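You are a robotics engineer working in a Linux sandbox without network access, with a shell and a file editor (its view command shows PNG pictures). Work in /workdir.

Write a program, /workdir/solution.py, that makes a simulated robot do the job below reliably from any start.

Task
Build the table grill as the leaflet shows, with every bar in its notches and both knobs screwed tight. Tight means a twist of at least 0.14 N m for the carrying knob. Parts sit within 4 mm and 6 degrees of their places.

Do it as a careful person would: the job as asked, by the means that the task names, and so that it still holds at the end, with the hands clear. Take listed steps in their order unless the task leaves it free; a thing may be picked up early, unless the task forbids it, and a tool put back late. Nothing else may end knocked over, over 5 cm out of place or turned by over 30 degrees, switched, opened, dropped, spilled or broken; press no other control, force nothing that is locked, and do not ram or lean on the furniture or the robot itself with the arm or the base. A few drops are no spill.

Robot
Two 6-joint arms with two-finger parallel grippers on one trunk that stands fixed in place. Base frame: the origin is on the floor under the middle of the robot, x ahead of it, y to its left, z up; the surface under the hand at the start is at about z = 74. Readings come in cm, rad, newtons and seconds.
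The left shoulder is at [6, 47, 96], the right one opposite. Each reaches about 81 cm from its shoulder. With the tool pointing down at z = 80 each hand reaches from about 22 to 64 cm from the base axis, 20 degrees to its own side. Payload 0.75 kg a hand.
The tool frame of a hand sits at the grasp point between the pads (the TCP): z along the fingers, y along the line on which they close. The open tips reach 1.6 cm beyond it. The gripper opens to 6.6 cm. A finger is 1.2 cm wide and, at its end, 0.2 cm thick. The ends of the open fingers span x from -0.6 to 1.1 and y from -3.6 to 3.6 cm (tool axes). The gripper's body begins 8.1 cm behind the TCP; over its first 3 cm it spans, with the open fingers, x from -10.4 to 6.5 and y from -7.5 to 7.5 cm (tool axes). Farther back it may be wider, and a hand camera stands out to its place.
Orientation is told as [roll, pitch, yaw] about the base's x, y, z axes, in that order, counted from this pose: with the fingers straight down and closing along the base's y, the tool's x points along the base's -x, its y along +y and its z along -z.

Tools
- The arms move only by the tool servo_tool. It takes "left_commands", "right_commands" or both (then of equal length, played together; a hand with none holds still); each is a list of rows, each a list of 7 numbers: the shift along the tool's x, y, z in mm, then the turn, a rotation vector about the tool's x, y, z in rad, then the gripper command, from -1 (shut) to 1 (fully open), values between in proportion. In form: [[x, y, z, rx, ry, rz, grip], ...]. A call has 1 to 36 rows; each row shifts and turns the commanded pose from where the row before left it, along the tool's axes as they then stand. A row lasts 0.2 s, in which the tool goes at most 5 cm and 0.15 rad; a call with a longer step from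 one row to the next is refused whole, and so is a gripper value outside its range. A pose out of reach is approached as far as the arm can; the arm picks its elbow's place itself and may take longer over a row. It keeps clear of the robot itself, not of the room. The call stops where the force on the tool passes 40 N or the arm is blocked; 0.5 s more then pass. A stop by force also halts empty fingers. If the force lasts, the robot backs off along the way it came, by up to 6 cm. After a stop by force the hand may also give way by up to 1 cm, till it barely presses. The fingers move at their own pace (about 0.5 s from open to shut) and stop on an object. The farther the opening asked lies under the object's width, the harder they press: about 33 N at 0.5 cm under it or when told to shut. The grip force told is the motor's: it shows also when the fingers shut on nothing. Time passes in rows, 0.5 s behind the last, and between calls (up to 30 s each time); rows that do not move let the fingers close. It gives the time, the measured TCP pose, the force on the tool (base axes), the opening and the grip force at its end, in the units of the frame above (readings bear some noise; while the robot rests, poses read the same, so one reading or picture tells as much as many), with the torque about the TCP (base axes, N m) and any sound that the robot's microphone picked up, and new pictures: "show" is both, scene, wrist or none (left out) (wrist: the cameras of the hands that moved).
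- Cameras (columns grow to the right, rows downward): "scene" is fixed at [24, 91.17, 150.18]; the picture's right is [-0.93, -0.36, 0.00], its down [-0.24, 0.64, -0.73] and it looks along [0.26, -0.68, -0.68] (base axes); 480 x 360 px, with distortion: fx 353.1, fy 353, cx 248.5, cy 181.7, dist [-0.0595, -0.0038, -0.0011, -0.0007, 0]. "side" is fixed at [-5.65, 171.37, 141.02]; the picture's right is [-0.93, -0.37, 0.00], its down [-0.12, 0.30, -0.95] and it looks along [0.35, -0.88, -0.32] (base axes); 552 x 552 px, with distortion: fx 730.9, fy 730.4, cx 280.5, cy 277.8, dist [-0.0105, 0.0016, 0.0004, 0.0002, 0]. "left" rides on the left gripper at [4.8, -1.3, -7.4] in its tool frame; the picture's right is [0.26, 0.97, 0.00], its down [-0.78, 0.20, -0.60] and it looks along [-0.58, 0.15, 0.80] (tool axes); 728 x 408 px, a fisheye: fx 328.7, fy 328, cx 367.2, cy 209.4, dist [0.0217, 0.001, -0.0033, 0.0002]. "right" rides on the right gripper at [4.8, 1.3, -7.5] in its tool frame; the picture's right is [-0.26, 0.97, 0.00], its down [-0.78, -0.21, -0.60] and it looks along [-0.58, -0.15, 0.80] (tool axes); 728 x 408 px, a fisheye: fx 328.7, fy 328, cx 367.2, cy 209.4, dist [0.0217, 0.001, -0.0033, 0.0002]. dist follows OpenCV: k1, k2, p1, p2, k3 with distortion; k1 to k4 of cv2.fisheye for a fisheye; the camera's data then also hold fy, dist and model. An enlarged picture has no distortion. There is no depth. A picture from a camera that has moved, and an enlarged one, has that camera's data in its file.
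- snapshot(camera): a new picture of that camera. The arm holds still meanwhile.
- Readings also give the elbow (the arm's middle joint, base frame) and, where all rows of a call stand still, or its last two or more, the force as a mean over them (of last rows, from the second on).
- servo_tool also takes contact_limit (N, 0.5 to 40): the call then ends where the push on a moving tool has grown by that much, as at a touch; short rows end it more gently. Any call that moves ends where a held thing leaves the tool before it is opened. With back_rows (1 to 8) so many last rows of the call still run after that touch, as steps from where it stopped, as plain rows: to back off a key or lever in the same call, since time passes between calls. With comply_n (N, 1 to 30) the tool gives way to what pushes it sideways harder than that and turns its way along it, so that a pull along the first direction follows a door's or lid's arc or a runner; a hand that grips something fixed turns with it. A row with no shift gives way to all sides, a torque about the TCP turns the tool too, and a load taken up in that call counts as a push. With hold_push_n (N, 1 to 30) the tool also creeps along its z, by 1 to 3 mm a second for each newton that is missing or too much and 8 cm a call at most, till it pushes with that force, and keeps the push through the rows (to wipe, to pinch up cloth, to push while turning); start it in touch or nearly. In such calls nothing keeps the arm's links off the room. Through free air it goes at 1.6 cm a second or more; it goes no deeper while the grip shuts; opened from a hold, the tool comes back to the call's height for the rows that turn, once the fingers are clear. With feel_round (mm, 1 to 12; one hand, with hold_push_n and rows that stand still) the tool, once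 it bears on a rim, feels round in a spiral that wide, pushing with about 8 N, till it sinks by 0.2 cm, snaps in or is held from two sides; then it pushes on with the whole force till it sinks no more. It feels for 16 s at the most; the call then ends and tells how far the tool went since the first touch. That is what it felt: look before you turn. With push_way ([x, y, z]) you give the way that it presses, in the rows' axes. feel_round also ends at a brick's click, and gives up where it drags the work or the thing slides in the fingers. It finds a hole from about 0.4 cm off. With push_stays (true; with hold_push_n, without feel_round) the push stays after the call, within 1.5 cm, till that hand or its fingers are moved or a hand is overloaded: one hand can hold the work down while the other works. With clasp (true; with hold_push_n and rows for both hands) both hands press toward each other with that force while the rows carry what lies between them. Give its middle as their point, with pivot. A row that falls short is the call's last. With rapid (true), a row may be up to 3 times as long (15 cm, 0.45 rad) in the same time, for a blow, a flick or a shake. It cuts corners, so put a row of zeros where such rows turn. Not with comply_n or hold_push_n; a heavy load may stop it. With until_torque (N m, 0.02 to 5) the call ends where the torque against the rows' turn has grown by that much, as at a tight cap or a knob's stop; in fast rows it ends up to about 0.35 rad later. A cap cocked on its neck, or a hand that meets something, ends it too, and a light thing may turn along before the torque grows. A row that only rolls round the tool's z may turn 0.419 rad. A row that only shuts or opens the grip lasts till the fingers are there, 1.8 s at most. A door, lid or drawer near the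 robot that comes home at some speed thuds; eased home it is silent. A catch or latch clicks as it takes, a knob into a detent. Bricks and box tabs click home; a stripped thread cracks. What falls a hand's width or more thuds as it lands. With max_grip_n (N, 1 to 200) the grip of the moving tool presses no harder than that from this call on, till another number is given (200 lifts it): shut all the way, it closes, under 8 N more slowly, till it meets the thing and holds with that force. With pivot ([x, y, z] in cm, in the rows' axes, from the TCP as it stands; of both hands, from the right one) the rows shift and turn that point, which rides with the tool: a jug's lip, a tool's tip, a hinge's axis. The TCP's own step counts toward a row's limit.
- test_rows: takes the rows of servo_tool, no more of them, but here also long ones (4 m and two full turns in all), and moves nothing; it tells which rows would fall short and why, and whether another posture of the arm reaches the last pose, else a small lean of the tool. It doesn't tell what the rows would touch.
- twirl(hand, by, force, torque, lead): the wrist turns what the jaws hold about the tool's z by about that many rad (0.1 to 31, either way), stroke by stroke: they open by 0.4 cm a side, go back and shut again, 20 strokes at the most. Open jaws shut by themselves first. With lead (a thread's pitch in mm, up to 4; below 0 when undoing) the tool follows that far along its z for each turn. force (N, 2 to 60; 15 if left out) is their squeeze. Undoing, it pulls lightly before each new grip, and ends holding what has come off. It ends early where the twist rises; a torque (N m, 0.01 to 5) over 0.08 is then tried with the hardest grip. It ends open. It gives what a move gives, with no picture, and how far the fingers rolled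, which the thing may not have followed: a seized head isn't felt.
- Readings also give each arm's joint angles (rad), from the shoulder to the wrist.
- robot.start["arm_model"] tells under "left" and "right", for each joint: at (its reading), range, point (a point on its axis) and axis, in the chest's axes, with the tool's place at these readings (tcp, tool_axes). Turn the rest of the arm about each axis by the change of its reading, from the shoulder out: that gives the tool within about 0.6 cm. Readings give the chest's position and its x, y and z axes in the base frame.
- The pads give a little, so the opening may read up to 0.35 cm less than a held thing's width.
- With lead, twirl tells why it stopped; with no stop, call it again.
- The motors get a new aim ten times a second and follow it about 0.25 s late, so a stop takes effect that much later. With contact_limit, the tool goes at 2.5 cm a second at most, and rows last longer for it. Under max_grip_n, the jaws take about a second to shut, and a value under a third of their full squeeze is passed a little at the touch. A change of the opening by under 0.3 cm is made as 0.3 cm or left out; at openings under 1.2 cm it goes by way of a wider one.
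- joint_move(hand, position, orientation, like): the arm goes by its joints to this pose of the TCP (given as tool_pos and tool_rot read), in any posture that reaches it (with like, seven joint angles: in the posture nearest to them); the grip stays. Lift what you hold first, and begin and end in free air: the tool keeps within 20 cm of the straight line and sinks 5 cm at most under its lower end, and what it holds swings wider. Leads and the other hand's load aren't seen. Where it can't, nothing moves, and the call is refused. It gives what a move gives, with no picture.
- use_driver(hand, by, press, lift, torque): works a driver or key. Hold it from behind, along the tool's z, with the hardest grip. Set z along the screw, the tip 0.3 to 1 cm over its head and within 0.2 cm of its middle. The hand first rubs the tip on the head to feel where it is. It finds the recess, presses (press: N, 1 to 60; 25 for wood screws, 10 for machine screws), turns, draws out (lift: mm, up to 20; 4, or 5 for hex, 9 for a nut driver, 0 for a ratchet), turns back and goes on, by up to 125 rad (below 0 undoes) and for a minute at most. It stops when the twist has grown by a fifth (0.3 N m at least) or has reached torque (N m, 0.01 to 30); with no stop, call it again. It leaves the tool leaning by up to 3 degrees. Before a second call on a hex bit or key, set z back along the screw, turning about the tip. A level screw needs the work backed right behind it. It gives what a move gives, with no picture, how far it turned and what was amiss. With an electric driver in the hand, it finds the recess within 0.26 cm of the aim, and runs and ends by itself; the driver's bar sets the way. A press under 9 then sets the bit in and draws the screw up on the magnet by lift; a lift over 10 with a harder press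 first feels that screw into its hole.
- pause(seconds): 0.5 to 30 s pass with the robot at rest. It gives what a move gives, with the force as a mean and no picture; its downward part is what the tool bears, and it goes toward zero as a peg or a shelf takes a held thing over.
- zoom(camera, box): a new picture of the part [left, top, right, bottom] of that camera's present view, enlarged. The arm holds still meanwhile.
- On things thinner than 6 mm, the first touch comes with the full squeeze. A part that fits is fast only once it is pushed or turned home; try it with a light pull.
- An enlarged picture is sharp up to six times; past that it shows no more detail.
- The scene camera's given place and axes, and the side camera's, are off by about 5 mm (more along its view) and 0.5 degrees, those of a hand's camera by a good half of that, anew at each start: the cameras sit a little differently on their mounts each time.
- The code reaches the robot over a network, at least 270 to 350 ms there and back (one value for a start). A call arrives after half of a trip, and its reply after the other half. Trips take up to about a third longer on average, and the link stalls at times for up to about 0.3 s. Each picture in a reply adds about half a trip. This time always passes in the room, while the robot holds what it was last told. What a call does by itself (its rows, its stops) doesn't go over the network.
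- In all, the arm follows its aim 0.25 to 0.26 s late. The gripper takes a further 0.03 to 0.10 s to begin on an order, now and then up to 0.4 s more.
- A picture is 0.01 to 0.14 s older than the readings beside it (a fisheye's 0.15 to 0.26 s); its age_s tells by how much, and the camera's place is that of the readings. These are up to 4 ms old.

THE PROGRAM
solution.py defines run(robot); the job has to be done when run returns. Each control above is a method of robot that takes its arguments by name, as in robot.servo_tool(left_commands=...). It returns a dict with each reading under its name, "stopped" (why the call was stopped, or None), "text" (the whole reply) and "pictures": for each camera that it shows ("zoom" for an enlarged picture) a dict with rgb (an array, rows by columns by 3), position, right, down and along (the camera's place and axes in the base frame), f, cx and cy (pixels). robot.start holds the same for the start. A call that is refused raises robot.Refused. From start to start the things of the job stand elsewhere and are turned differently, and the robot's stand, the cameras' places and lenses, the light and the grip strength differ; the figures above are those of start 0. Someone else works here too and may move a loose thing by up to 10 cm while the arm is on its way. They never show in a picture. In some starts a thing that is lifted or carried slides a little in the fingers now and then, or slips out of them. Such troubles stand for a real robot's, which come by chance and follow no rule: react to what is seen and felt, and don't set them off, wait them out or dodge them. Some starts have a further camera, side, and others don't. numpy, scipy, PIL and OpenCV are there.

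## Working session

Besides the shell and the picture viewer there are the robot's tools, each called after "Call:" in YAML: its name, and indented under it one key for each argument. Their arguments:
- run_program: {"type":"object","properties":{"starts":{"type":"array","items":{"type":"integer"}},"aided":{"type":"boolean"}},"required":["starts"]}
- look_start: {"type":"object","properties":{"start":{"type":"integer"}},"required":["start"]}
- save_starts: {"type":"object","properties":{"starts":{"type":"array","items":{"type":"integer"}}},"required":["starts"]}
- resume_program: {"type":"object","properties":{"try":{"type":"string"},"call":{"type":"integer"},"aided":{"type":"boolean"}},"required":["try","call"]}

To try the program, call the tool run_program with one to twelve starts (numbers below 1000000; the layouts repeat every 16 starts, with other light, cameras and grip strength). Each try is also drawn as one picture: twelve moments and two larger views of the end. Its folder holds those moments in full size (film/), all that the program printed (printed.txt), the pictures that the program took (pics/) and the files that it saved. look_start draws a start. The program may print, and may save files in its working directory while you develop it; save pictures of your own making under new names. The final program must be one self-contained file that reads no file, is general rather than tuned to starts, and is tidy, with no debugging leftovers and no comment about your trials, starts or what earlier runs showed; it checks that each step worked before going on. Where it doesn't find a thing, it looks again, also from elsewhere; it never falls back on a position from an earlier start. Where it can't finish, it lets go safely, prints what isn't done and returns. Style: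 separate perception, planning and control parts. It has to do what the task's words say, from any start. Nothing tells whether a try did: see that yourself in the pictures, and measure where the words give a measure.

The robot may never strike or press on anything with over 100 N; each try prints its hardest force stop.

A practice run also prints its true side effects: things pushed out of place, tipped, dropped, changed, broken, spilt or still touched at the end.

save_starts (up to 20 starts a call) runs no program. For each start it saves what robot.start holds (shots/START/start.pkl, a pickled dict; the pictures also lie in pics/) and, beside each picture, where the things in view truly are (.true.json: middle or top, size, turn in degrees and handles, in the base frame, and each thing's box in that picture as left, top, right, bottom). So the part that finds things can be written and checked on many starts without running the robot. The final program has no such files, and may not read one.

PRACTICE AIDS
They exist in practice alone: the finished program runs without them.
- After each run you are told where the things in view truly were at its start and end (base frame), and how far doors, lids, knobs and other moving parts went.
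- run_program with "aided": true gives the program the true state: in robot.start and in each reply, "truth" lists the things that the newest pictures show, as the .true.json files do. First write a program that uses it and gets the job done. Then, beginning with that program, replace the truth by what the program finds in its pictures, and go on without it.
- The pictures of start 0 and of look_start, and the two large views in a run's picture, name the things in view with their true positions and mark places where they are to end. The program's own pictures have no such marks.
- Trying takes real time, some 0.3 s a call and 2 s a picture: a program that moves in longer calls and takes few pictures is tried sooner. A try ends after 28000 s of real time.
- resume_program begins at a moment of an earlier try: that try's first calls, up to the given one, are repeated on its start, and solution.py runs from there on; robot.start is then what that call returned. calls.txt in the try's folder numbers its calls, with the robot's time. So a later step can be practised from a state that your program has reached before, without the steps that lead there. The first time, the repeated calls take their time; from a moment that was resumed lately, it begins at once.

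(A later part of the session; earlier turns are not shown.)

View /workdir/runs/032_start84/film.png

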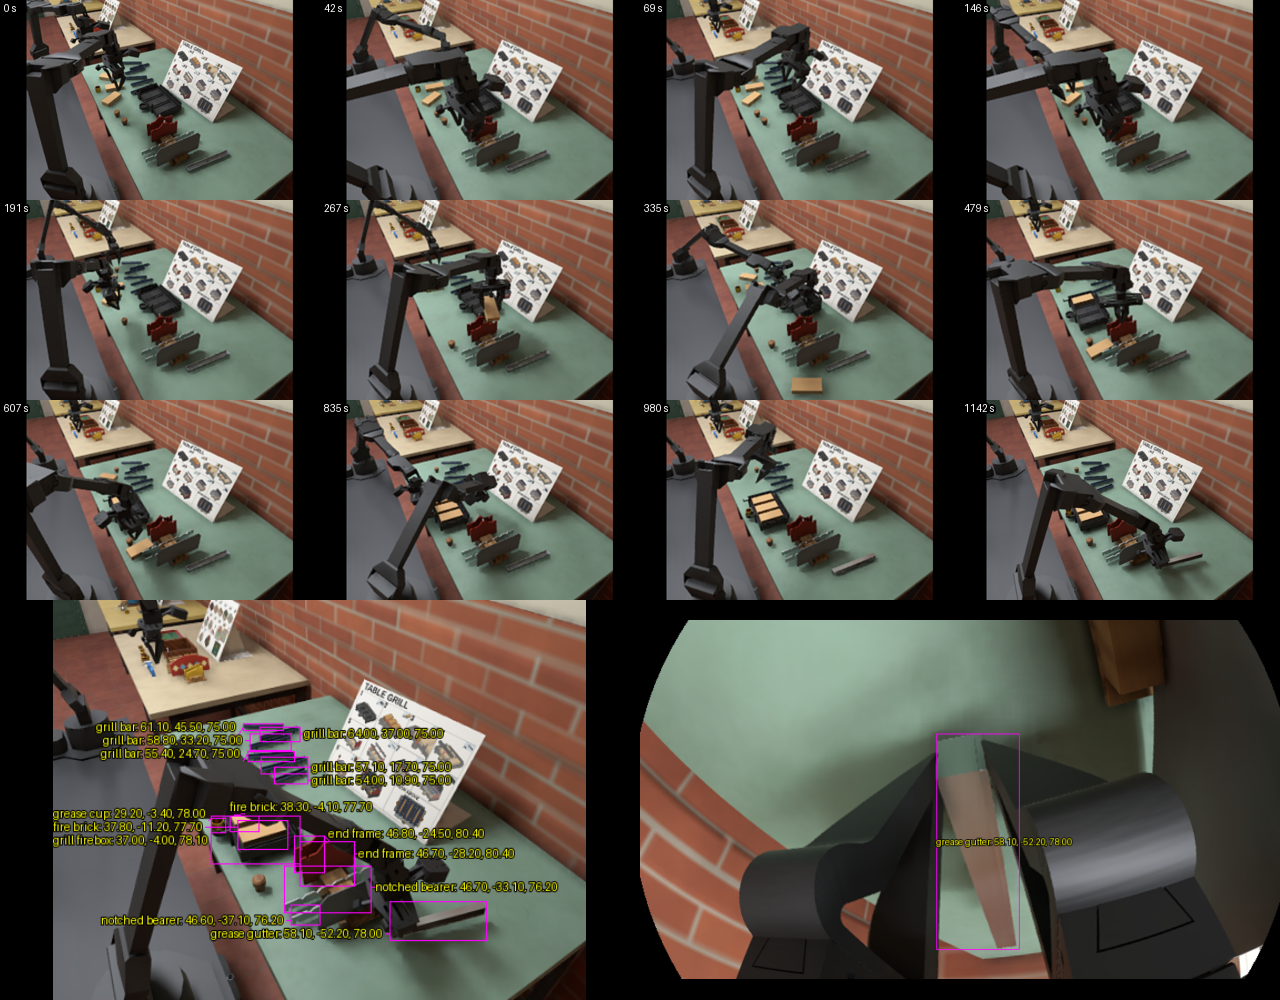

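```bash
cd /workdir/dev; cat src/60_plan.py
```

```text
# ======================================================================================
# Planning: grips.  Costs are arrays over [arm, grip, symmetry of the thing].
# ======================================================================================

SIDES = list(SHOULDERS)
NEVER, RELAY = 1e3, 4.0
PLAY_TO_TAKE, PLAY_TO_LEAVE = 1.2, 1.0


def flank(z):
    """The frame of a handle that the hand comes at from the side, at this height of the part."""
    return pose(about(0, -np.pi / 2), (0, 0, z))


# Where things are pinched: the width between the pads, a frame whose y lies across them and whose
# z points to the hand, and the spots (along x, along z) for the fingertips; on a knob the spot is
# for the middle of the pads.  The firebox is held by its walls.  Handles that do not face upward
# serve for parts that have fallen over.
HANDLES = {
    "firebox": [(1.5, upright(s * 11.85, 0, np.pi / 2, 0), [(0, 3.3), (2.2, 3.3), (4.2, 3.3)]) for s in (-1, 1)] + [
        (1.92, upright(0, 7.66, 0, 0), [(0, 3.3), (4.0, 3.3), (8.0, 3.3)]), (0.3, upright(0, -6.85, 0, 0), [(3.6, 3.3), (9.0, 3.3)])],
    "brick": [(5.2, UPRIGHT, [(0, 1.3), (1.5, 1.3), (3.0, 1.3)]), (2.6, flank(1.3), [(3.5, 1.2)])],
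    "cup": [(3.2, UPRIGHT, [(0, 1.7)])],
    "gutter": [(2.2, UPRIGHT, [(0, 0.7), (2.0, 0.7), (4.0, 0.7), (8.0, 0.7)]), (1.7, flank(0.85), [(9.7, -0.4)])],
    "frame": [(0.4, UPRIGHT, [(2.1, 6.0), (3.6, 5.7), (5.8, 5.7)])],
    "bearer": [(0.4, UPRIGHT, [(0, 1.6), (3.6, 0.8), (7.2, 0.8)]), (2.4, flank(1.2), [(0, 0.0), (3.6, 0.0), (7.2, 0.0)])],
    "bar": [(1.8, UPRIGHT, [(0, 0.9), (2.0, 0.9), (3.5, 0.9), (6.3, 0.9)]), (1.9, flank(0.95), [(5.43, -0.2)]),
            (1.8, pose(about(0, np.pi)), [(3.5, -1.55)]), (1.4, pose(about(0, np.pi)), [(5.43, -0.7)])],
    "back plate": [(0.26, UPRIGHT, [(0, 9.2), (3.0, 9.2), (6.0, 9.2)])],
    "knob": [(3.0, UPRIGHT, [(0, 2.6)])],
}
# How far from its middle a thing is readily held; heavy plates swing in the fingers.
LEVER = {"firebox": np.inf, "frame": 2.5, "back plate": 4.0}


class Grips:
    """The ways to hold a kind of thing, as poses of the tool in the thing's frame."""

    def __init__(self, kind):
        order = 1 if kind == "firebox" else 16 if kind in ROUND else 2
        rows = []
        for (width, frame, spots), tilt, flip in itertools.product(HANDLES[kind], np.radians(np.arange(-60, 61, 10)), (0, np.pi)):
            R, facing = about(1, tilt) @ FINGERS_DOWN @ about(2, flip), frame[:3, 2]
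            point = FINGERTIP * (0.6 * tilt if kind == "knob" else 1)
            if tilt >= 0 or kind == "firebox" or abs(facing[1]) > 0.5:
                for along, height in {(s * along, height) for along, height in spots for s in (-1, 1)}:
                    rows.append((frame @ pose(R, (along, 0, height) - R @ point), facing, width, tilt, along))
        poses, facing, self.width, tilt, along = map(np.array, zip(*rows))
        self.kind, self.vertical, self.from_above = kind, tilt == 0, facing[:, 2] > 0.5
        self.turns = np.array([pose(about(2, k * 2 * np.pi / order)) for k in range(order)])
        self.poses = self.turns @ poses[:, None]
        self.cost = 0.5 * (tilt / 0.6) ** 2 + (along / LEVER.get(kind, 5.0)) ** 2
        aloft = upright(60, 0, z=2 * TABLE)
        self.cost[Obstacles([Thing(kind, aloft)]).clearance(self.balls(aloft, 0.1, 0.0))[:, 0] < 0] = NEVER
        self.cost[[self.snags(*row) for row in zip(poses, facing, self.width)]] = NEVER
        # As a last resort the hand leans sideways, and the part turns with it as the fingers shut.
        self.leans = [(25 * abs(angle), turned(UPRIGHT, shape_of(kind).centre, about(0, angle)))
                      for angle in ((0, -0.22, 0.22, -0.44, 0.44) if kind in LONG else (0,))]

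    def snags(self, T, facing, width):
        """Whether the fingers would catch on the thing itself, on their way down or as they shut."""
        points = shape_of(self.kind).points
        above = np.concatenate([points - lift * facing for lift in np.arange(0.0, 4.0, 0.7)])
        return any(fingers(round(width + play, 1)).distance(apply(inv(T), X)).min() < 0 for play, X in ((0.1, points), (0.6, above)))

    def balls(self, T, play, doubt):
        """The open hand in every grip on a thing at T, swollen by the doubt far from the fingertips."""
        balls = np.array([hand_balls(round(width + play, 1)) for width in self.width])[:, None]
        tools = T @ self.poses
        X = balls[..., :3] @ tools[..., :3, :3].swapaxes(-1, -2) + tools[..., None, :3, 3]
        radii = balls[..., 3:] + doubt * (FINGERTIP[2] - balls[..., 2:3])
        return np.concatenate([X, np.broadcast_to(radii, X.shape[:-1] + (1,))], -1)

    def crowding(self, T, obstacles, play, doubt=0.02):
        """How near the hand comes to other things in the grips that it can come down on."""
        balls = self.balls(T, play, doubt)
        room, level = np.zeros(balls.shape[:2]), np.abs(T[2] @ self.poses[..., 1, None])[..., 0] < 0.5
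        level &= (T[2] @ self.poses[..., 2, None])[..., 0] < -0.4
        if level.any():
            room[level] = obstacles.clearance(balls[level], 1.2)
        return np.where(room > 0.1, 0.15 / np.maximum(room, 0.1), NEVER)

    def strain(self, T, least=0.04):
        """How near to their limits the arms come, in the grips and above them; T may be a stack of poses."""
        if len(T) > 200:
            return np.concatenate([self.strain(half, least) for half in np.array_split(T, 2)])
        tools = T[..., None, None, :, :] @ self.poses
        room = np.stack([np.minimum(*(joint_room(joints_for(side, shifted(tools, lift * UP))) for lift in (0, 4.5)))
                         for side in SIDES], -3)
        return np.where(room > least, 0.15 / np.maximum(room, least), NEVER)

    def to_take(self, T, obstacles):
        """The last axis of these costs runs through the symmetries once for each lean."""
        return np.concatenate([extra + self.cost[:, None] + self.strain(T @ lean) + self.crowding(T @ lean, obstacles, PLAY_TO_TAKE)
                               for extra, lean in self.leans], -1)

    def to_seat(self, costs):
        """A knob may be set on at a slant, but one of the arms has to turn it with the tool along its axis."""
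        if self.kind == "knob":
            return costs + 2.0 * ~self.vertical[:, None] + costs[..., self.vertical, :].min((-1, -2, -3), keepdims=True)
        return costs


grips_of = lru_cache(None)(Grips)


# ======================================================================================
# Planning: which part goes where
# ======================================================================================

# Where a part may be held out to the other hand.
MEETINGS = np.array([upright(x, y, yaw, z) @ pose(about(0, roll)) for x, y, z, yaw, roll in itertools.product(
    (27, 35, 43), (-9, 0, 9), (96, 104), np.arange(12) * np.pi / 6, np.arange(-2, 3) * np.pi / 4)])


@dataclass
class Transfer:
    """One arm takes a part in a grip and brings it, turned by a symmetry, to a goal.

    The goal is a seat, a spot on the table, or a place in the air where an onward transfer begins.
    """
    part: Thing
    side: str
    row: int
    grip: np.ndarray
    lean: np.ndarray
    origin: np.ndarray
    goal: np.ndarray
    turn: np.ndarray
    seat: np.ndarray = None
    onward: "Transfer" = None
    setbacks: int = 0

    @property
    def width(self):
        return grips_of(self.part.kind).width[self.row]


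def transfer(part, take, leave, goal, seat=None):
    """The best transfer for the given costs of taking and of leaving."""
    grips = grips_of(part.kind)
    arm, row = np.unravel_index((take.min(-1) + leave.min(-1)).argmin(), take.shape[:2])
    (lean, first), last = divmod(take[arm, row].argmin(), len(grips.turns)), leave[arm, row].argmin()
    turn = grips.turns[last] @ inv(grips.turns[first])
    lean = grips.leans[lean][1]
    return Transfer(part, SIDES[arm], row, grips.poses[row, first], lean, part.T @ lean, goal, turn, seat)


def cheapest(costs, count):
    """The indices of the lowest of the costs that can be met."""
    return [index for index in zip(*np.unravel_index(np.argsort(costs, axis=None)[:count], costs.shape)) if costs[index] < NEVER]


def only(costs, *index):
    """Costs of the same shape that allow nothing but one choice."""
    choice = np.full(costs.shape, np.inf)
    choice[index] = 0
    return choice


def pair_costs(kind, takes, leaves):
    """For [part, seat]: the cost of one transfer, and the cost when a part may also be handed on."""
    takes, leaves = np.min(takes, -1), np.min(leaves, -1)
    direct = (takes[:, None] + leaves[None]).min((-1, -2))
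    relayed = RELAY * (4 if kind in PLATES else 1) + takes.min((-1, -2))[:, None] + leaves.min((-1, -2))[None]
    return direct, np.minimum(direct, relayed)


def meetings(grips, take, leave):
    """Yields, best first: a pose in which to hold a part out, the arm and row that hold it, and the other's costs of taking it."""
    strain, aloft, options = grips.strain(MEETINGS, 0.2), upright(60, 0, z=2 * TABLE), []
    hands = grips.balls(aloft, PLAY_TO_TAKE, 0.0) + [0, 0, 0, 1.5]
    for arm, row in cheapest(take.min(-1), 50):
        symmetry = take[arm, row].argmin() % len(grips.turns)
        beside = grips.cost[:, None] + grips.crowding(aloft, Obstacles([], hands[row, symmetry]), PLAY_TO_TAKE)
        costs = take[arm, row].min() + strain[:, arm, row, symmetry] + (
            (strain[:, 1 - arm] + beside).min(-1) + leave[1 - arm].min(-1)).min(-1)
        options += [(costs[n], n, arm, row, beside) for n, in cheapest(costs, 10)]
    for _, n, arm, row, beside in sorted(options, key=lambda option: option[0]):
        yield MEETINGS[n], (arm, row), strain[n] + beside + only(leave, 1 - arm)


def cells(X):
    return np.rint((np.asarray(X)[..., :2] - (MAP_X[0], MAP_Y[0])) / CELL).astype("i4")


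def distance_map(things):
    """For each cell of the table, how far it lies from the nearest of these things."""
    free = np.ones((len(MAP_X), len(MAP_Y)), "u1")
    for thing in things:
        cv2.fillConvexPoly(free, cv2.convexHull(cells(apply(thing.T, thing.shape.corners))[:, ::-1].copy()), 0)
    return ndimage.distance_transform_edt(free) * CELL


def room_on(distances, kind, T, below=99.0):
    """The least value of a map under a thing, or under its lowest part; T may be a stack of poses."""
    points = shape_of(kind).points
    points = points[points[:, 2] < below]
    points = points[::1 + len(points) // 150]
    i, j = np.moveaxis(cells(points @ T[..., :3, :3].swapaxes(-1, -2) + T[..., None, :3, 3]), -1, 0)
    return distances[np.clip(i, 0, len(MAP_X) - 1), np.clip(j, 0, len(MAP_Y) - 1)].min(-1)


class Bench:
    """What is known of the table and of the things on it, and the plans that follow from it."""

    def __init__(self, things, table):
        self.things, self.table = things, table

    @property
    def firebox(self):
        return self.all("firebox")[0]

    def all(self, kind):
        return [thing for thing in self.things if thing.kind == kind]

    def but(self, *left_out):
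        return [thing for thing in self.things if thing not in left_out]

    def occupant(self, seat):
        return next((thing for thing in self.things if thing.seat is seat), None)

    def loose(self, kind):
        return [thing for thing in self.all(kind) if thing.seat is None]

    def vacant(self, kind):
        """The numbers of the seats that still wait for this kind of part."""
        return [n for n, seat in enumerate(dict(STEPS)[kind]) if not self.occupant(seat)]

    def slack_knobs(self):
        return [knob for knob in self.all("knob") if knob.seat is not None and not knob.tight]

    def progress(self):
        return sum((thing.seat is not None) + thing.tight for thing in self.things)

    def undone(self):
        """What is still to be done, in words."""
        return ([f"{len(self.vacant(kind))} x {kind} not in place" for kind, _ in STEPS if self.vacant(kind)]
                + ["a knob not tight" for _ in self.slack_knobs()])

    def move(self, thing, T):
        """Puts a thing, with all that it carries, at a new pose."""
        change = T @ inv(thing.T)
        for other in self.things:
            if other is thing or other.carrier is thing:
                other.T = change @ other.T

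    def taking(self, part):
        return grips_of(part.kind).to_take(part.T, Obstacles(self.but(part)))

    def grip_to_turn(self, knob):
        """The arm that best turns a seated knob, and its grip."""
        costs = self.taking(knob) + NEVER * ~grips_of("knob").vertical[:, None]
        if costs.min() >= NEVER:
            raise Trouble("no arm can turn a knob")
        plan = transfer(knob, costs, costs, knob.T)
        return plan.side, plan.grip, plan.width

    def next_transfer(self, kind, seats):
        """The transfer that best brings a step forward; a seated part may be moved on to a farther seat."""
        grips, parts = grips_of(kind), self.all(kind)
        if not self.loose(kind):
            raise Trouble(f"a {kind} is missing")
        takes = [self.taking(part) for part in parts]
        goals = [self.firebox.T @ seat for seat in seats]
        leaves = [grips.to_seat(grips.strain(goal) + grips.crowding(goal, Obstacles(self.but(self.occupant(seat))), PLAY_TO_LEAVE))
                  for goal, seat in zip(goals, seats)]
        direct, costs = pair_costs(kind, takes, leaves)
        stays = np.array([[part.seat is seat for seat in seats] for part in parts])
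        pairs = [(i, j) for i, j in zip(*linear_sum_assignment(np.where(stays, -1.0, costs))) if not self.occupant(seats[j])]
        for i, j in sorted(pairs, key=lambda pair: (direct[pair] >= NEVER, -leaves[pair[1]].min())):
            if direct[i, j] < NEVER:
                return transfer(parts[i], takes[i], leaves[j], goals[j], seats[j])
            plan = None if kind in PLATES else self.to_spot(parts[i], takes[i], leaves[j])
            if plan is None and kind not in ROUND:
                plan = self.hand_to_hand(parts[i], takes[i], leaves[j], seats[j])
            if plan:
                return plan
        raise Trouble(f"no arm can bring a {kind} to its place")

    def hand_to_hand(self, part, take, leave, seat):
        """One arm holds the part out and the other takes it on: to its seat, or else upright to a spot."""
        grips, obstacles = grips_of(part.kind), Obstacles(self.but(part))
        onward = np.minimum(leave, RELAY + leave.min()) if part.kind in LONG else leave
        for T, (arm, row), again in meetings(grips, take, onward):
            first = replace(transfer(part, take, only(leave, arm, row), T), turn=UPRIGHT)
            second = transfer(part, again, onward, self.firebox.T @ seat, seat)
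            balls = [arm_balls(plan.side, joints_for(plan.side, T @ plan.grip), plan.width + PLAY_TO_TAKE) for plan in (first, second)]
            if obstacles.clearance(np.concatenate(balls)) > 2.5 and ball_gaps(*balls).min() > 2.0:
                spot = self.to_spot(part, again + only(again, 1 - arm, second.row), leave)
                if spot:
                    first.onward = replace(second if leave[1 - arm, second.row].min() < NEVER else spot, origin=spot.goal @ spot.turn)
                    return first
        return None

    def to_spot(self, part, take, onward=None, ghosts=()):
        """A transfer to a free spot of the table, from which the part can go on at the given costs."""
        grips, things = grips_of(part.kind), self.but(part) + list(ghosts)
        yaws = [0.0] if part.kind in ROUND else np.arange(6) * np.pi / 6
        spots = np.array([upright(*spot) for spot in itertools.product(range(22, 62, 2), range(-50, 51, 2), yaws)])
        room = room_on(np.minimum(self.table, distance_map(things)), part.kind, spots)
        spots, room = spots[room > 2.0], room[room > 2.0]
        obstacles = Obstacles(things)
        onward = grips.cost[:, None] + (np.zeros(take.shape) if onward is None else onward)

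        def both_ways(leave, again):
            return (take.min(-1) + leave.min(-1)).min((-1, -2)) + (again.min(-1) + onward.min(-1)).min((-1, -2))

        strain = grips.strain(spots, 0.1) + NEVER * ~grips.from_above[:, None]
        rough = both_ways(strain, strain) + 2 / np.minimum(room, 5) + 0.01 * np.linalg.norm(spots[:, :3, 3] - part.middle, axis=1)
        best, plan = NEVER, None
        for n in np.argsort(rough)[:60]:
            if rough[n] < best:
                leave = strain[n] + grips.crowding(spots[n], obstacles, PLAY_TO_TAKE)
                cost = rough[n] + both_ways(leave, leave) - both_ways(strain[n], strain[n])
                if cost < best:
                    best, plan = cost, transfer(part, take, leave, spots[n])
        return plan
```

```bash
cd /workdir/dev; cat src/70_control.py; cat lib.py; cat debug.py
```

```text
# ======================================================================================
# Control
# ======================================================================================

class Arm:
    """One arm: its readings, its command, and what it holds.

    The joints are soft and stick: each stays put until its command leads it by a dead band.  The
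    command is therefore sent that much ahead, with a bias that is learnt from every move.
    """
    BAND = np.array([0.0018, 0.0048, 0.0022, 0.002, 0.0026, 0.0016])
    BAND_PER_TORQUE = np.array([0.0, 0.0019, 0.0012, 0.0, 0.0, 0.0])
    SAG_PER_TORQUE = np.array([0.0, -0.0012, -0.0006, 0.0, 0.0, 0.0])
    RUN_UP = np.array([0.004, 0.012, 0.012, 0.006, 0.008, 0.006])
    WRIST_STIFFNESS = 15.0

    def __init__(self, side, start):
        self.side = side
        self.note(start)
        picture = start["pictures"][side]
        camera = pose(nearest_rotation(np.c_[picture["right"], picture["down"], picture["along"]]), picture["position"])
        self.calibration = Calibration(side, inv(tool_pose(side, self.read)) @ camera)
        self.focal, self.picture_size = picture["f"], np.array(picture["rgb"].shape[1::-1])
        self.command, self.way, self.bias = self.read.copy(), np.zeros(6), np.zeros(6)
        self.opening = WIDE_OPEN
        self.held, self.hold, self.width = None, None, WIDE_OPEN

    def note(self, reply):
        R = Rotation.from_euler("xyz", reply[self.side + "_tool_rot"]).as_matrix() @ FINGERS_DOWN
        self.read = joints_for(self.side, pose(R, reply[self.side + "_tool_pos"]))
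        self.gap = max(0.0, reply[self.side + "_finger_gap"])
        self.torque = -float(R[:, 2] @ reply[self.side + "_ft_torque"])

    @property
    def q(self):
        return self.read + self.calibration.offsets(self.read)

    @property
    def T(self):
        return tool_pose(self.side, self.q)

    @property
    def rig(self):
        if self.held is None:
            return Rig(self.side, self.gap)
        points = self.held.shape.points
        return Rig(self.side, self.gap, apply(self.hold, points[::1 + len(points) // 120]))

    @property
    def grips(self):
        """Whether the shut fingers stand as far apart as what they reached for is wide."""
        return max(self.width - 0.45, self.width / 2) < self.gap < self.width + 0.3

    def band(self, read):
        return self.BAND + self.BAND_PER_TORQUE * np.abs(gravity_torques(self.side, read))

    def rest(self, read):
        """The command that would hold the joints at a reading if they had no friction."""
        return read + self.bias + self.SAG_PER_TORQUE * gravity_torques(self.side, read)

    def lead(self, postures):
        """The commands that take the joints through these postures, and the way each slides last."""
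        commands, command, way, at = [], self.command, self.way, self.read
        for q in postures:
            goal = q - self.calibration.offsets(q)
            moves = np.abs(goal - at) > np.where((goal - at) * way > 0, 0.0002, 0.0015)
            way, at = np.where(moves, np.sign(goal - at), way), np.where(moves, goal, at)
            command = np.where(moves, self.rest(goal) + way * self.band(goal), command)
            commands.append(command)
        return commands, way

    def learn(self, before, gain):
        """After a free move from the reading before: the joints that slid show their bias."""
        surplus = self.command - self.rest(self.read) - self.way * self.band(self.read)
        slid = np.abs(self.read - before) > 0.003
        self.bias += gain * surplus * (slid | (self.way * surplus > 0))


def step_length(side, a, b):
    """What a step between two postures counts for, in cm; the shoulder lifts an outstretched arm only slowly."""
    step = untwist(inv(tool_pose(side, a)) @ tool_pose(side, b))
    lifting = (a[1] - b[1]) * np.interp(gravity_torques(side, a)[1], (8.8, 9.6), (0, 250))
    return max(np.linalg.norm(step[:3]), 32 * np.linalg.norm(step[3:]), 20 * np.abs(b - a).max(), lifting)


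def paced(paths, speed):
    """Resamples the arms' paths, which have equally many postures, into rows that ease in and out."""
    lengths = np.max([[step_length(side, a, b) for a, b in zip(path, path[1:])] for side, path in paths.items()], 0)
    covered = np.r_[0, np.cumsum(lengths + 1e-9)]
    pace = np.ones(1)
    while speed * pace.sum() < covered[-1]:
        ramp = np.arange(len(pace) + 1)
        pace = np.minimum(1, np.minimum(0.35 * (ramp + 1), 0.12 * 2.0 ** ramp[::-1]))
    marks = np.cumsum(pace) / pace.sum() * covered[-1]
    return {side: np.stack([np.interp(marks, covered, joint) for joint in np.transpose(path)], 1)
            for side, path in paths.items()}


class Control:
    """Moves the arms and takes the pictures."""

    def __init__(self, robot):
        self.robot = robot
        self.arms = {side: Arm(side, robot.start) for side in SHOULDERS}

    def other(self, arm):
        return self.arms["left" if arm.side == "right" else "right"]

    def call(self, tool, **arguments):
        """Uses one of the robot's tools and notes the readings."""
        try:
            reply = getattr(self.robot, tool)(**arguments)
        except self.robot.Refused as refusal:
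            raise Trouble(f"the robot refused a call: {refusal}") from refusal
        for arm in self.arms.values() if tool == "servo_tool" else ():
            arm.note(reply)
            if arm.held:
                arm.held.T = arm.T @ arm.hold
        return reply

    def send(self, commands, **options):
        """Plays the arms' joint commands as rows; returns why the robot stopped, or None."""
        arms = [self.arms[side] for side in commands]
        rows, aims, before = [], [], [arm.command for arm in arms]
        for after in zip(*commands.values()):
            for parts in itertools.count(1 + int(np.abs(np.subtract(after, before)).max() / 0.41)):
                poses = [[tool_pose(arm.side, a + t * (b - a)) for t in np.linspace(0, 1, parts + 1)]
                         for arm, a, b in zip(arms, before, after)]
                steps = np.array([[untwist(inv(A) @ B) for A, B in zip(way, way[1:])] for way in poses]).round(9)
                shift, turn = (np.linalg.norm(half, axis=-1).max() for half in np.split(steps, 2, -1))
                if not steps[..., :5].any() or (shift < 4.9 and turn < 0.147):
                    break
            rows += list(steps.transpose(1, 0, 2) * [10, 10, 10, 1, 1, 1])
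            aims += list(np.swapaxes(poses, 0, 1)[1:, :, :3, 3])
            before = after
        for first in range(0, len(rows), 36):
            lists = {arm.side + "_commands": [row[i].tolist() + [2 * arm.opening / WIDE_OPEN - 1] for row in rows[first:first + 36]]
                     for i, arm in enumerate(arms)}
            stopped = self.call("servo_tool", **lists, **options)["stopped"]
            if max(np.linalg.norm(arm.T[:3, 3] - aim) for arm, aim in zip(arms, aims[:first + 36][-1])) > 12:
                stopped = stopped or "it did not follow"
            if stopped:
                for arm in arms:
                    arm.command, arm.way = arm.read.copy(), np.zeros(6)
                return stopped
        for arm, command in zip(arms, before):
            arm.command = command
        return None

    def follow(self, paths, speed=4.0, gain=0.5):
        """Moves the arms along their paths at this many cm a row, and learns from it with this gain."""
        commands, before = {}, {side: self.arms[side].read for side in paths}
        for side, postures in paced(paths, speed).items():
            arm = self.arms[side]
            commands[side], arm.way = arm.lead(postures)
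            commands[side].append(commands[side][-1])
        stopped = self.send(commands)
        if stopped:
            raise Trouble(f"the arm was stopped: {stopped}")
        for side in paths:
            self.arms[side].learn(before[side], gain)

    def slide(self, arm, T, speed=1.0, gain=0.5):
        """Moves the tool straight to a pose."""
        self.follow({arm.side: straight(arm.side, arm.T, T)}, speed, gain)

    def descend(self, arm, T, gain=0.7):
        """Comes down on a pose in free air, after a run-up that sets every joint sliding one way."""
        q = joints_for(arm.side, T)
        step = q - joints_for(arm.side, shifted(T, UP))
        start = q - np.copysign(np.maximum(np.abs(step), arm.RUN_UP), step + 0.001)
        self.follow({arm.side: [arm.q, start]}, 1.5, 0.0)
        self.follow({arm.side: [start, q]}, 0.6, gain)

    def aim(self, arm, T, tolerance):
        """Comes down on a pose again and again, until the tool stands that near to its plumb line."""
        bias = arm.bias.copy()
        for attempt in range(8):
            self.descend(arm, T, 0.4 if attempt else 0.6)
            error = (arm.T - T)[:3, 3]
            if attempt and error[2] > 0.55:
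                arm.bias = bias
                raise Trouble(f"something is in the way of the {arm.side} hand")
            if np.linalg.norm(error * [1, 1, 0.25]) < tolerance * (1 + 0.08 * attempt):
                return

    def lower(self, arm, T, depth, stage=0.8):
        """Goes on straight down from a pose, stage by stage, unless something holds the tool up."""
        poses = [shifted(T, -drop * UP) for drop in np.linspace(0, depth, 1 + math.ceil(depth / stage))]
        for A, B in zip(poses, poses[1:]):
            self.follow({arm.side: straight(arm.side, A, B)}, 0.6, 0.0)
            if arm.T[2, 3] > B[2, 3] + 0.55:
                return

    def relax(self, arms):
        """Takes the push out of the arms' commands."""
        for arm in arms:
            arm.way = np.zeros(6)
        self.send({arm.side: [arm.rest(arm.read)] * 2 for arm in arms})

    def roll(self, arm, angle):
        """Commands the wrist alone to an angle."""
        arm.way = arm.way * [1, 1, 1, 1, 1, 0]
        stopped = self.send({arm.side: [np.r_[arm.command[:5], angle]] * 2})
        if stopped:
            raise Trouble(f"the wrist was stopped: {stopped}")

    def twist_tight(self, arm, torque):
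        """Twists what the fingers hold, a little at a time; returns whether it stands up to this torque."""
        felt = [0.0]
        while len(felt) < 30 and (len(felt) < 4 or max(felt[-2:]) > 0.3 * torque):
            self.roll(arm, arm.command[5] + max(0.012, (1.3 * torque - felt[-1]) / arm.WRIST_STIFFNESS))
            felt.append(arm.torque)
            if min(felt[-2:]) > torque:
                return True
        return np.mean(felt[-5:]) > 0.75 * torque

    def set_fingers(self, openings, force=200):
        for side, opening in openings.items():
            self.arms[side].opening = min(WIDE_OPEN, max(0.0, opening))
        self.send({side: [self.arms[side].command] * 2 for side in openings}, max_grip_n=force)

    def picture(self, arm, window=None):
        """A view from the arm's camera, enlarged where a window of its picture is given."""
        if window is None:
            picture = self.call("snapshot", camera=arm.side)["pictures"][arm.side]
        else:
            picture = self.call("zoom", camera=arm.side, box=[int(edge) for edge in window])["pictures"]["zoom"]
        other = self.other(arm)
        return arm.calibration.place(View(picture, arm.side, arm.read, arm.gap, arm_balls(other.side, other.q, other.gap)))
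import pickle,numpy as np,cv2,time,glob,os,sys
from sol import *
np.set_printoptions(precision=2,suppress=True,linewidth=200)
def load(run,name='survey.pkl'):
    D=pickle.load(open(f'/workdir/runs/{run}/{name}','rb')); st=D['start']
    cal={s:Arm(s,st).calibration for s in SHOULDERS}; V={}
    for p in D['pics']:
        c=dict(p['pic']); c['rgb']=cv2.imdecode(c['rgb'],1)
        V[p['tag']]=cal[p['side']].place(View(c,p['side'],p['read'],p['gap'],p['balls']))
    return D,cal,V
NAMES={'grill firebox':'firebox','fire brick':'brick','end frame':'frame','notched bearer':'bearer','grill bar':'bar','grease cup':'cup','grease gutter':'gutter'}
def truth_things(truth):
    out=[]
    for t in truth:
        k=NAMES[t['name']]; yaw=np.radians(t['yaw'])
        if k!='firebox' and t['size'][1]>t['size'][0]+.5: yaw+=np.pi/2
        T=upright(*t['centre'][:2],yaw,t['centre'][2]-t['size'][2]/2 if k in('frame','bearer') else TABLE)
        if k=='firebox': T=T@pose(None,(0,1.26,0))
        out.append(Thing(k,T))
    return out
def layout(s): return truth_things(pickle.load(open('/workdir/dev/layouts.pkl','rb'))[s%16])
def draw(view,things,k=1,gamma=.75,crop=None,tag='',occl=True):
    im=(255*(view.rgb[:,:,::-1]/255.)**gamma).astype('u1'); im=cv2.resize(im,None,fx=k,fy=k,interpolation=cv2.INTER_CUBIC); P=[]
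    for i,t in enumerate(things):
        idx=t.shape.visible(apply(inv(t.T),view.eye)); X=apply(t.T,t.shape.points[idx])
        X=X[view.shows(X,[o for o in things if o is not t] if occl else [])]
        px=(view.pixels(X)+.5)*k-.5; P.append(px)
        for p in px: cv2.circle(im,(int(p[0]*16),int(p[1]*16)),10,[(0,0,255),(0,255,255),(255,0,255),(255,255,0)][i%4],-1,cv2.LINE_AA,4)
    if crop is not None and len(P[crop]):
        lo=np.maximum(P[crop].min(0)-30,0).astype(int); hi=(P[crop].max(0)+30).astype(int); im=im[lo[1]:hi[1],lo[0]:hi[0]].copy()
    cv2.putText(im,tag,(4,16),0,.55,(0,255,255),1); return im
def sheet(ims,cols=2,w=None,out='/workdir/v.png'):
    if w: ims=[cv2.resize(i,None,fx=w/max(i.shape[:2]),fy=w/max(i.shape[:2]),interpolation=cv2.INTER_AREA) for i in ims]
    H=max(i.shape[0] for i in ims); W=max(i.shape[1] for i in ims)
    ims=[np.pad(i,((0,H-i.shape[0]),(0,W-i.shape[1]),(0,0))) for i in ims]
    while len(ims)%cols: ims.append(np.zeros_like(ims[0]))
    cv2.imwrite(out,np.vstack([np.hstack(ims[i:i+cols]) for i in range(0,len(ims),cols)]))
def off(A,B): d=untwist(inv(A)@B); return np.r_[10*d[:3],np.degrees(d[3:])]
def calibrated(run):
    s=int(run.split('start')[1]); D,cal,V=load(run); L=layout(s); fb=[t for t in L if t.kind=='firebox'][0]
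    for side in cal: cal[side].measure_mount([v for k,v in V.items() if v.side==side and k[0]=='S'][:4])
    S=[]
    for k,v in V.items():
        cal[v.side].place(v)
        if k[0]=='C' or k in('Sl5','Sr5'):
            S.append((v,fit(shape_of('firebox'),fb.T,np.c_[freedom(.8,.03),freedom(.2,.02,inv(fb.T)@v.T)],[v],tries=3)))
    fb.T=calibrate(cal,S)
    for v in V.values(): cal[v.side].place(v)
    return D,cal,V,L
def ground(v,px,z=TABLE):
    r=v.rays(np.atleast_2d(px).astype(float)); return v.eye+r*((z-v.eye[2])/r[:,2])[:,None]
RUNS=sorted(os.path.basename(os.path.dirname(p)) for p in glob.glob('/workdir/runs/01[01]_*/survey.pkl'))
def cached(run):
    f=f'/workdir/runs/{run}/cal.pkl'
    if not os.path.exists(f):
        D,cal,V,L=calibrated(run); pickle.dump(({s:(c.measured_mount,c.errors) for s,c in cal.items()},[t.T for t in L if t.kind=='firebox'][0]),open(f,'wb'))
    D,cal,V=load(run); c,T=pickle.load(open(f,'rb')); L=layout(int(run.split('start')[1]))
    for s in cal: cal[s].measured_mount,cal[s].errors=c[s]
    for v in V.values(): cal[v.side].place(v)
    return D,cal,V,L,T
COL={'firebox':(60,60,60),'brick':(90,170,220),'frame':(0,0,220),'bearer':(120,120,120),'bar':(200,50,0),'cup':(0,200,200),'gutter':(150,150,0),'knob':(20,70,140),'rack':(150,200,230),'leaflet':(255,255,255),'back plate':(160,100,160)}
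def plan_view(things,table=None,k=3.6,tag='',ghosts=()):
    im=np.full((int(72*k),int(140*k),3),235,'u1'); P=lambda x,y:(int((68-y)*k*16),int((86-x)*k*16))
    if table is not None:
        for c in cv2.findContours((table>0).astype('u1'),cv2.RETR_EXTERNAL,cv2.CHAIN_APPROX_SIMPLE)[0]:
            cv2.fillPoly(im,[np.array([P(MAP_X[p[0][1]],MAP_Y[p[0][0]]) for p in c])],(200,225,200),cv2.LINE_AA,4)
    for sy in (47,-47): cv2.circle(im,P(6,sy),int(59*k*16),(170,170,170),1,cv2.LINE_AA,4)
    for x in (20,30,40,50,60,70): cv2.putText(im,str(x),(0,P(x,0)[1]//16),0,.3,(0,0,0))
    for t in sorted(things,key=lambda t:t.kind not in('rack','firebox')):
        for s in t.shape.solids: cv2.fillConvexPoly(im,cv2.convexHull(np.array([P(*p[:2]) for p in apply(t.T,np.r_[s.a,s.b])])),COL[t.kind],cv2.LINE_AA,4)
    for t in ghosts:
        cv2.polylines(im,[cv2.convexHull(np.array([P(*p[:2]) for p in apply(t.T,t.shape.corners)]))],True,(0,0,255),1,cv2.LINE_AA,4)
    cv2.putText(im,tag,(30,14),0,.5,(0,0,255)); cv2.rectangle(im,(0,0),(im.shape[1]-1,im.shape[0]-1),(0,0,0)); return im
def found(run):
    a,b=pickle.load(open(f'/workdir/runs/{run}/found.pkl','rb')); return a,b[:len(MAP_X)]
def dbg(run):
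    D=pickle.load(open(f'/workdir/runs/{run}/debug.pkl','rb'))
    F=sorted((f for f in glob.glob(f'/workdir/runs/{run}/pics/*.png') if not os.path.basename(f).startswith('000_')),key=lambda f:int(os.path.basename(f).split('_')[0]))
    D['files']=F[-len(D['pics']):] if 'resum' in run or D.get('resumed') else F; return D
def dview(D,n):
    p=D['pics'][n]; c=dict(p['pic']); c['rgb']=cv2.imread(D['files'][n])[:,:,::-1].copy() if c['rgb'] is None else cv2.imdecode(c['rgb'],1)
    v=View(c,p['side'],p['read'],p['gap'],p['balls']); v.T,v.mount=p['T'].copy(),p['mount']; v.n=n; return v
def gauge_event(D,n):
    """views (near, far) placed as they were fitted, things after, index of the part"""
    e=[e for e in D['events'] if e['what']=='gauge' and n in (e['near'],e['far'])][0]
    near,far=dview(D,e['near']),dview(D,e['far']); far.T=e['fits'][2][3]
    return near,far,[Thing(k,T) for k,T,s in e['after']],e['index'],e
def survey_of(run):
    """the survey's views, calibrated again"""
    D=dbg(run); n=[i for i,p in enumerate(D['pics']) if not p['things']]; V=[dview(D,i) for i in n]
    st=sorted(glob.glob(f'/workdir/runs/{run}/state*.pkl'),key=lambda f:int(f.split('state')[1][:-4]))
    try:
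        S=pickle.load(open(st[0],'rb')); cal={s:a.calibration for s,a in S['arms'].items()}; T=S['things'][0].T
    except Exception:
        cal={s:Calibration(s,np.eye(4)) for s in SHOULDERS}
        for s in cal: cal[s].measured_mount=[v for v in V if v.side==s][-1].mount
        fb=[t for t in layout(int(run.split('start')[1])) if t.kind=='firebox'][0]
        T=calibrate(cal,[(v,sight_firebox(v,[fb.T],.8)) for s in cal for v in [v for v in V if v.side==s][-5:]])
    return [cal[v.side].place(v) for v in V],T
def state(run,n=None):
    f=sorted(glob.glob(f'/workdir/runs/{run}/state*.pkl'),key=lambda f:int(f.split('state')[1][:-4]))
    S=pickle.load(open(f[n] if n is not None and n<1 else f'/workdir/runs/{run}/state{n}.pkl','rb'))
    for t,s in zip(S['things'],S['seats']): t.seat=STEPS[s[0][0]][1][s[0][1]] if s else None
    return S['arms'],Bench(S['things'],S['table'])
def end_state(run,n=-1):
    D=dbg(run); arms,b=state(run,-1); L=D['pics'][n]['things']
    b.things=th=[Thing(k,T) for k,T,s in L]
    for t,(k,T,s) in zip(th,L):
        if s: t.seat=min(dict(STEPS)[k],key=lambda S:np.linalg.norm((b.firebox.T@S-T)[:3,3])); t.carrier=b.firebox
        elif k in PLATES: t.carrier=b.all('rack')[0]
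    return arms,b
def show(p):
    g=p.grip; print('  ',p.part.kind,p.side,'tool z in world',(p.origin@g)[:3,2],'tip',apply(g,FINGERTIP),'lean %.0f'%np.degrees(rotvec(p.lean[:3,:3])[0]),'goal',p.goal[:3,3],'yaw %.0f roll %.0f'%(np.degrees(yaw_of(p.goal)),np.degrees(np.arccos(p.goal[2,2].clip(-1,1)))),'seat' if p.seat is not None else '', 'q',joints_for(p.side,p.goal@p.turn@g))
    if p.onward: show(p.onward)


# ---------------- development add-on ----------------
import pickle, time, traceback, os
np.set_printoptions(precision=2, suppress=True, linewidth=200)
import sys, types
sys.modules['sol'] = types.ModuleType('sol'); sys.modules['sol'].__dict__.update(globals())
for c in (Arm, Thing, Calibration, Fit): c.__module__ = 'sol'
class Rec:
    def __init__(s, robot):
        s.robot, s.Refused, s.start, s.clock, s.truth, s.calls, s.pic, s.text = robot, robot.Refused, robot.start, robot.start['clock'], [], 0, None, ''
    def __getattr__(s, k):
        f = getattr(s.robot, k)
        def g(**kw):
            r = f(**kw); s.calls += 1; s.last = r; s.clock = r.get('clock', s.clock); s.text = r.get('text', '')
            if r.get('truth'): s.truth = r['truth']
            if k in ('snapshot', 'zoom'): s.pic = list(r['pictures'].values())[0]
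            if r.get('stopped') or 'sound' in r or 'heard' in s.text: say('REPLY', k, r.get('stopped'), r.get('sound'))
            return r
        return g
R = J = None; LOG = []; MOVES = []; EVENTS = []; PICS = []
def say(*a, loud=False):
    line = '%4.0fs #%d ' % (R.clock, R.calls) + ' '.join(str(x) for x in a); LOG.append(line)
    open('log.txt', 'a').write(line + '\n')
    if loud: print(line)
def mm(A, B, c=(0, 0, 0)):
    C = pose(None, c); d = untwist(inv(A @ C) @ B @ C); return '[%.1f %.1f %.1f | %.1f %.1f %.1f]' % (*(10 * d[:3]), *np.degrees(d[3:]))
def hook(cls, name):
    def deco(f):
        old = getattr(cls, name); setattr(cls, name, lambda self, *a, **k: f(old, self, *a, **k))
    return deco
def state():
    return [(t.kind, t.T.copy(), t.seat is not None) for t in J.bench.things]
@hook(Control, 'picture')
def _(old, self, arm, window=None):
    v = old(self, arm, window); v.n = len(PICS); p = dict(R.pic); p['rgb'] = None
    PICS.append(dict(pic=p, side=v.side, read=v.read, gap=arm.gap, balls=v.balls, T=v.T.copy(), mount=v.mount, things=state(), truth=R.truth, call=R.calls)); return v
@hook(Control, 'follow')
def _(old, self, paths, speed=4.0, gain=0.5):
    b = {s: (self.arms[s].read.copy(), self.arms[s].bias.copy()) for s in paths}; free = gain > 0 or speed > 1
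    try: old(self, paths, speed, gain)
    finally:
        for s in paths:
            a = self.arms[s]; MOVES.append(dict(side=s, before=b[s][0], bias=b[s][1], goal=paths[s][-1], q=a.q, read=a.read.copy(), u=a.command.copy(), way=a.way.copy(), free=free, held=a.held and a.held.kind, hold=a.hold, call=R.calls))
@hook(Control, 'aim')
def _(old, self, arm, T, *a):
    n = R.calls; old(self, arm, T, *a); say('  aim', (10 * (arm.T - T)[:3, 3]).round(1), 'in', (R.calls - n) // 2)
@hook(Control, 'lower')
def _(old, self, arm, T, *a):
    n = len(MOVES); old(self, arm, T, *a); say('  lower', *[(10 * (tool_pose(arm.side, m['q']) - tool_pose(arm.side, m['goal']))[:3, 3]).round(1) for m in MOVES[n:]])
@hook(Control, 'roll')
def _(old, self, arm, angle):
    T = arm.T; old(self, arm, angle); lag = angle - arm.read[5]
    if arm.opening == 0: say('  roll to %.2f lag %.3f torque %.2f' % (angle, lag, arm.torque), 'gap', arm.gap, 'tcp moved', (10 * (arm.T - T)[:3, 3]).round(1), R.last.get(arm.side + '_mean force'), R.last[arm.side + '_grip_force'])
@hook(Gauge, 'stud')
def _(old, self, knob, views):
    FITS.clear(); p = old(self, knob, views); f = FITS[0]; F = self.bench.firebox.T; say('  stud %.2f/%d' % (f[2].share, f[2].count), (10 * apply(inv(F), p)).round(1), 'knob off', (10 * (knob.T[:3, 3] - p) @ F[:3, :3]).round(1)); return p
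@hook(Job, 'screw')
def _(old, self, knob):
    checkpoint(); say('== screw'); old(self, knob)
@hook(Job, 'wind_back')
def _(old, self, arm, knob, *a):
    FITS.clear()
    try: return old(self, arm, knob, *a)
    finally:
        if FITS: f = FITS[0]; say('  regrip', f[0], '%.2f/%d' % (f[2].share, f[2].count), mm(f[1], f[2].T), 'at', (10 * apply(inv(self.bench.firebox.T), knob.T[:3, 3])).round(1), 'tool off', (10 * (arm.T - knob.T)[:3, 3]).round(1))
@hook(Job, 'recover')
def _(old, self):
    say('== recover'); old(self); say('  recovered', *['%s:%d' % (k, len(self.bench.all(k))) for k in MODELS])
@hook(Gauge, 'displaced')
def _(old, self, views):
    FITS.clear(); parts = [t for t in self.bench.things if t.seat is not None]; before = state(); out = old(self, views)
    say('  inspect anchors', *['%.2f' % f[2].share for f in FITS[:len(views)]])
    for t, f in zip(parts, FITS[len(views):]): say('  inspect', t.kind, '%.2f/%d' % (f[2].share, f[2].count), mm(self.bench.firebox.T @ t.seat, f[2].T, t.shape.centre))
    EVENTS.append(dict(what='inspect', views=[(v.n, v.T.copy()) for v in views], fits=list(FITS), before=before)); return out
_print = print
def print(*a):
    if str(a[0]).startswith('Trouble'): say('!!', *a, [f.name for f in traceback.extract_tb(sys.exc_info()[2]) if f.name not in ('_', '<lambda>')][1:]); a = ('%.0fs #%d' % (R.clock, R.calls), J.plan.part.kind if J.plan else '') + a
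    _print(*a)
@hook(Control, 'set_fingers')
def _(old, self, openings, force=200):
    old(self, openings, force)
    if min(openings.values()) == 0: say('  closed', [self.arms[s].gap for s in openings])
_fit = fit; FITS = []
def fit(shape, T0, free, views, others=(), tries=2):
    seen = _fit(shape, T0, free, views, others, tries); FITS.append((getattr(views[0], 'n', -1), T0, seen, views[0].T.copy(), free)); return seen
@hook(Gauge, 'measure')
def _(old, self, part, free, near, far):
    FITS.clear(); T0 = part.T; before = state(); index = self.bench.things.index(part); best = old(self, part, free, near, far); c = part.shape.centre
    F = self.bench.firebox.T; seat = min((F @ s @ t for s in dict(STEPS)[part.kind] for t in grips_of(part.kind).turns), key=lambda T: np.linalg.norm((T - best.T)[:3] * [3, 3, 3, 1]))
    say('  gauge', near.n, far.n, 'anch %.2f/%d %.2f/%d' % tuple(x for f in FITS[:2] for x in (f[2].share, f[2].count)), *['%.2f/%d%s' % (f[2].share, f[2].count, mm(f[1], f[2].T, c)) for f in FITS[2:]], 'seat', mm(seat, best.T, c))
    EVENTS.append(dict(what='gauge', kind=part.kind, index=index, near=near.n, far=far.n, fits=list(FITS), before=before, after=state(), best=best, free=free)); return best
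@hook(Job, 'locate')
def _(old, self, arm, thing):
    FITS.clear(); before = state()
    try: return old(self, arm, thing)
    finally:
        for n, T0, seen, _, _ in FITS[:3]: say('  locate', n, thing.kind, '%.2f/%d' % (seen.share, seen.count), mm(T0, seen.T, thing.shape.centre))
        EVENTS.append(dict(what='locate', kind=thing.kind, index=self.bench.things.index(thing), fits=list(FITS), before=before, after=state()))
def dump(): pickle.dump(dict(pics=PICS, moves=MOVES, events=EVENTS, resumed=R.start['clock'] > 0), open('debug.pkl', 'wb'))
def checkpoint():
    dump()
    pickle.dump(dict(arms=J.arms, things=J.bench.things, table=J.bench.table, seats=[[(i, j) for i, (k, ss) in enumerate(STEPS) for j, s in enumerate(ss) if s is t.seat] for t in J.bench.things]), open('state%d.pkl' % R.calls, 'wb'))
@hook(Job, 'carry_out')
def _(old, self, plan):
    g = plan.grip; checkpoint()
    say('==', plan.part.kind, plan.side, 'from', plan.part.T[:2, 3], 'to', 'seat' if plan.seat is not None else 'spot', (plan.goal if plan.seat is None else plan.seat)[:2, 3], 'tilt %.0f' % np.degrees(math.acos(min(1, -g[2, 2]))), 'tip', apply(g, FINGERTIP), 'lean %.0f' % np.degrees(rotvec(plan.lean[:3, :3])[0]), *(['HANDOVER at', plan.goal[:3, 3], 'on to', plan.onward.goal[:2, 3]] if plan.onward else [])); old(self, plan)
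@hook(Job, 'drag')
def _(old, self, drag):
    checkpoint(); say('== drag', drag.path[0][:2, 3], '%.0f' % np.degrees(yaw_of(drag.path[0])), '->', drag.path[-1][:2, 3], '%.0f' % np.degrees(yaw_of(drag.path[-1]))); old(self, drag); say('  dragged', mm(drag.path[-1], self.bench.firebox.T))
@hook(Job, 'survey')
def _(old, self):
    if RESUME and R.start['clock'] > 0:
        S = pickle.load(open(RESUME, 'rb')); self.arms.update(S['arms']); self.bench.things, self.bench.table = S['things'], S['table']
        for t in S['things']: t.T[:3, :3] = nearest_rotation(t.T[:3, :3])
        for t, s in zip(S['things'], S['seats']): t.seat = STEPS[s[0][0]][1][s[0][1]] if s else None
        return
    old(self); say('survey', *['%s:%d' % (k, len(self.bench.all(k))) for k in MODELS if len(self.bench.all(k)) != dict((k, len(s)) for k, s in STEPS).get(k, 1)])
RESUME = None
def run(robot):
    global R, J
    R = Rec(robot); t0 = time.time()
    if not (RESUME and R.start['clock'] > 0): J = Job(R)
    else:
        J = Job.__new__(Job); J.control = Control.__new__(Control); J.control.robot = R; J.arms = J.control.arms = {}; J.bench = Bench([], None); J.gauge = Gauge(J.bench); J.plan, J.fallen = None, {}; J.survey(); J.site = J.bench.firebox.T
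    try: work(J); say('end', loud=True)
    except Exception as e:
        say('FAILED', repr(e), loud=True); say(*['%s:%d' % (f.name, f.lineno) for f in traceback.extract_tb(e.__traceback__) if f.name not in ('_', '<lambda>')], loud=True)
    dump(); print('real %.0f s, %d MB' % (time.time() - t0, __import__('resource').getrusage(0).ru_maxrss // 1024))
```

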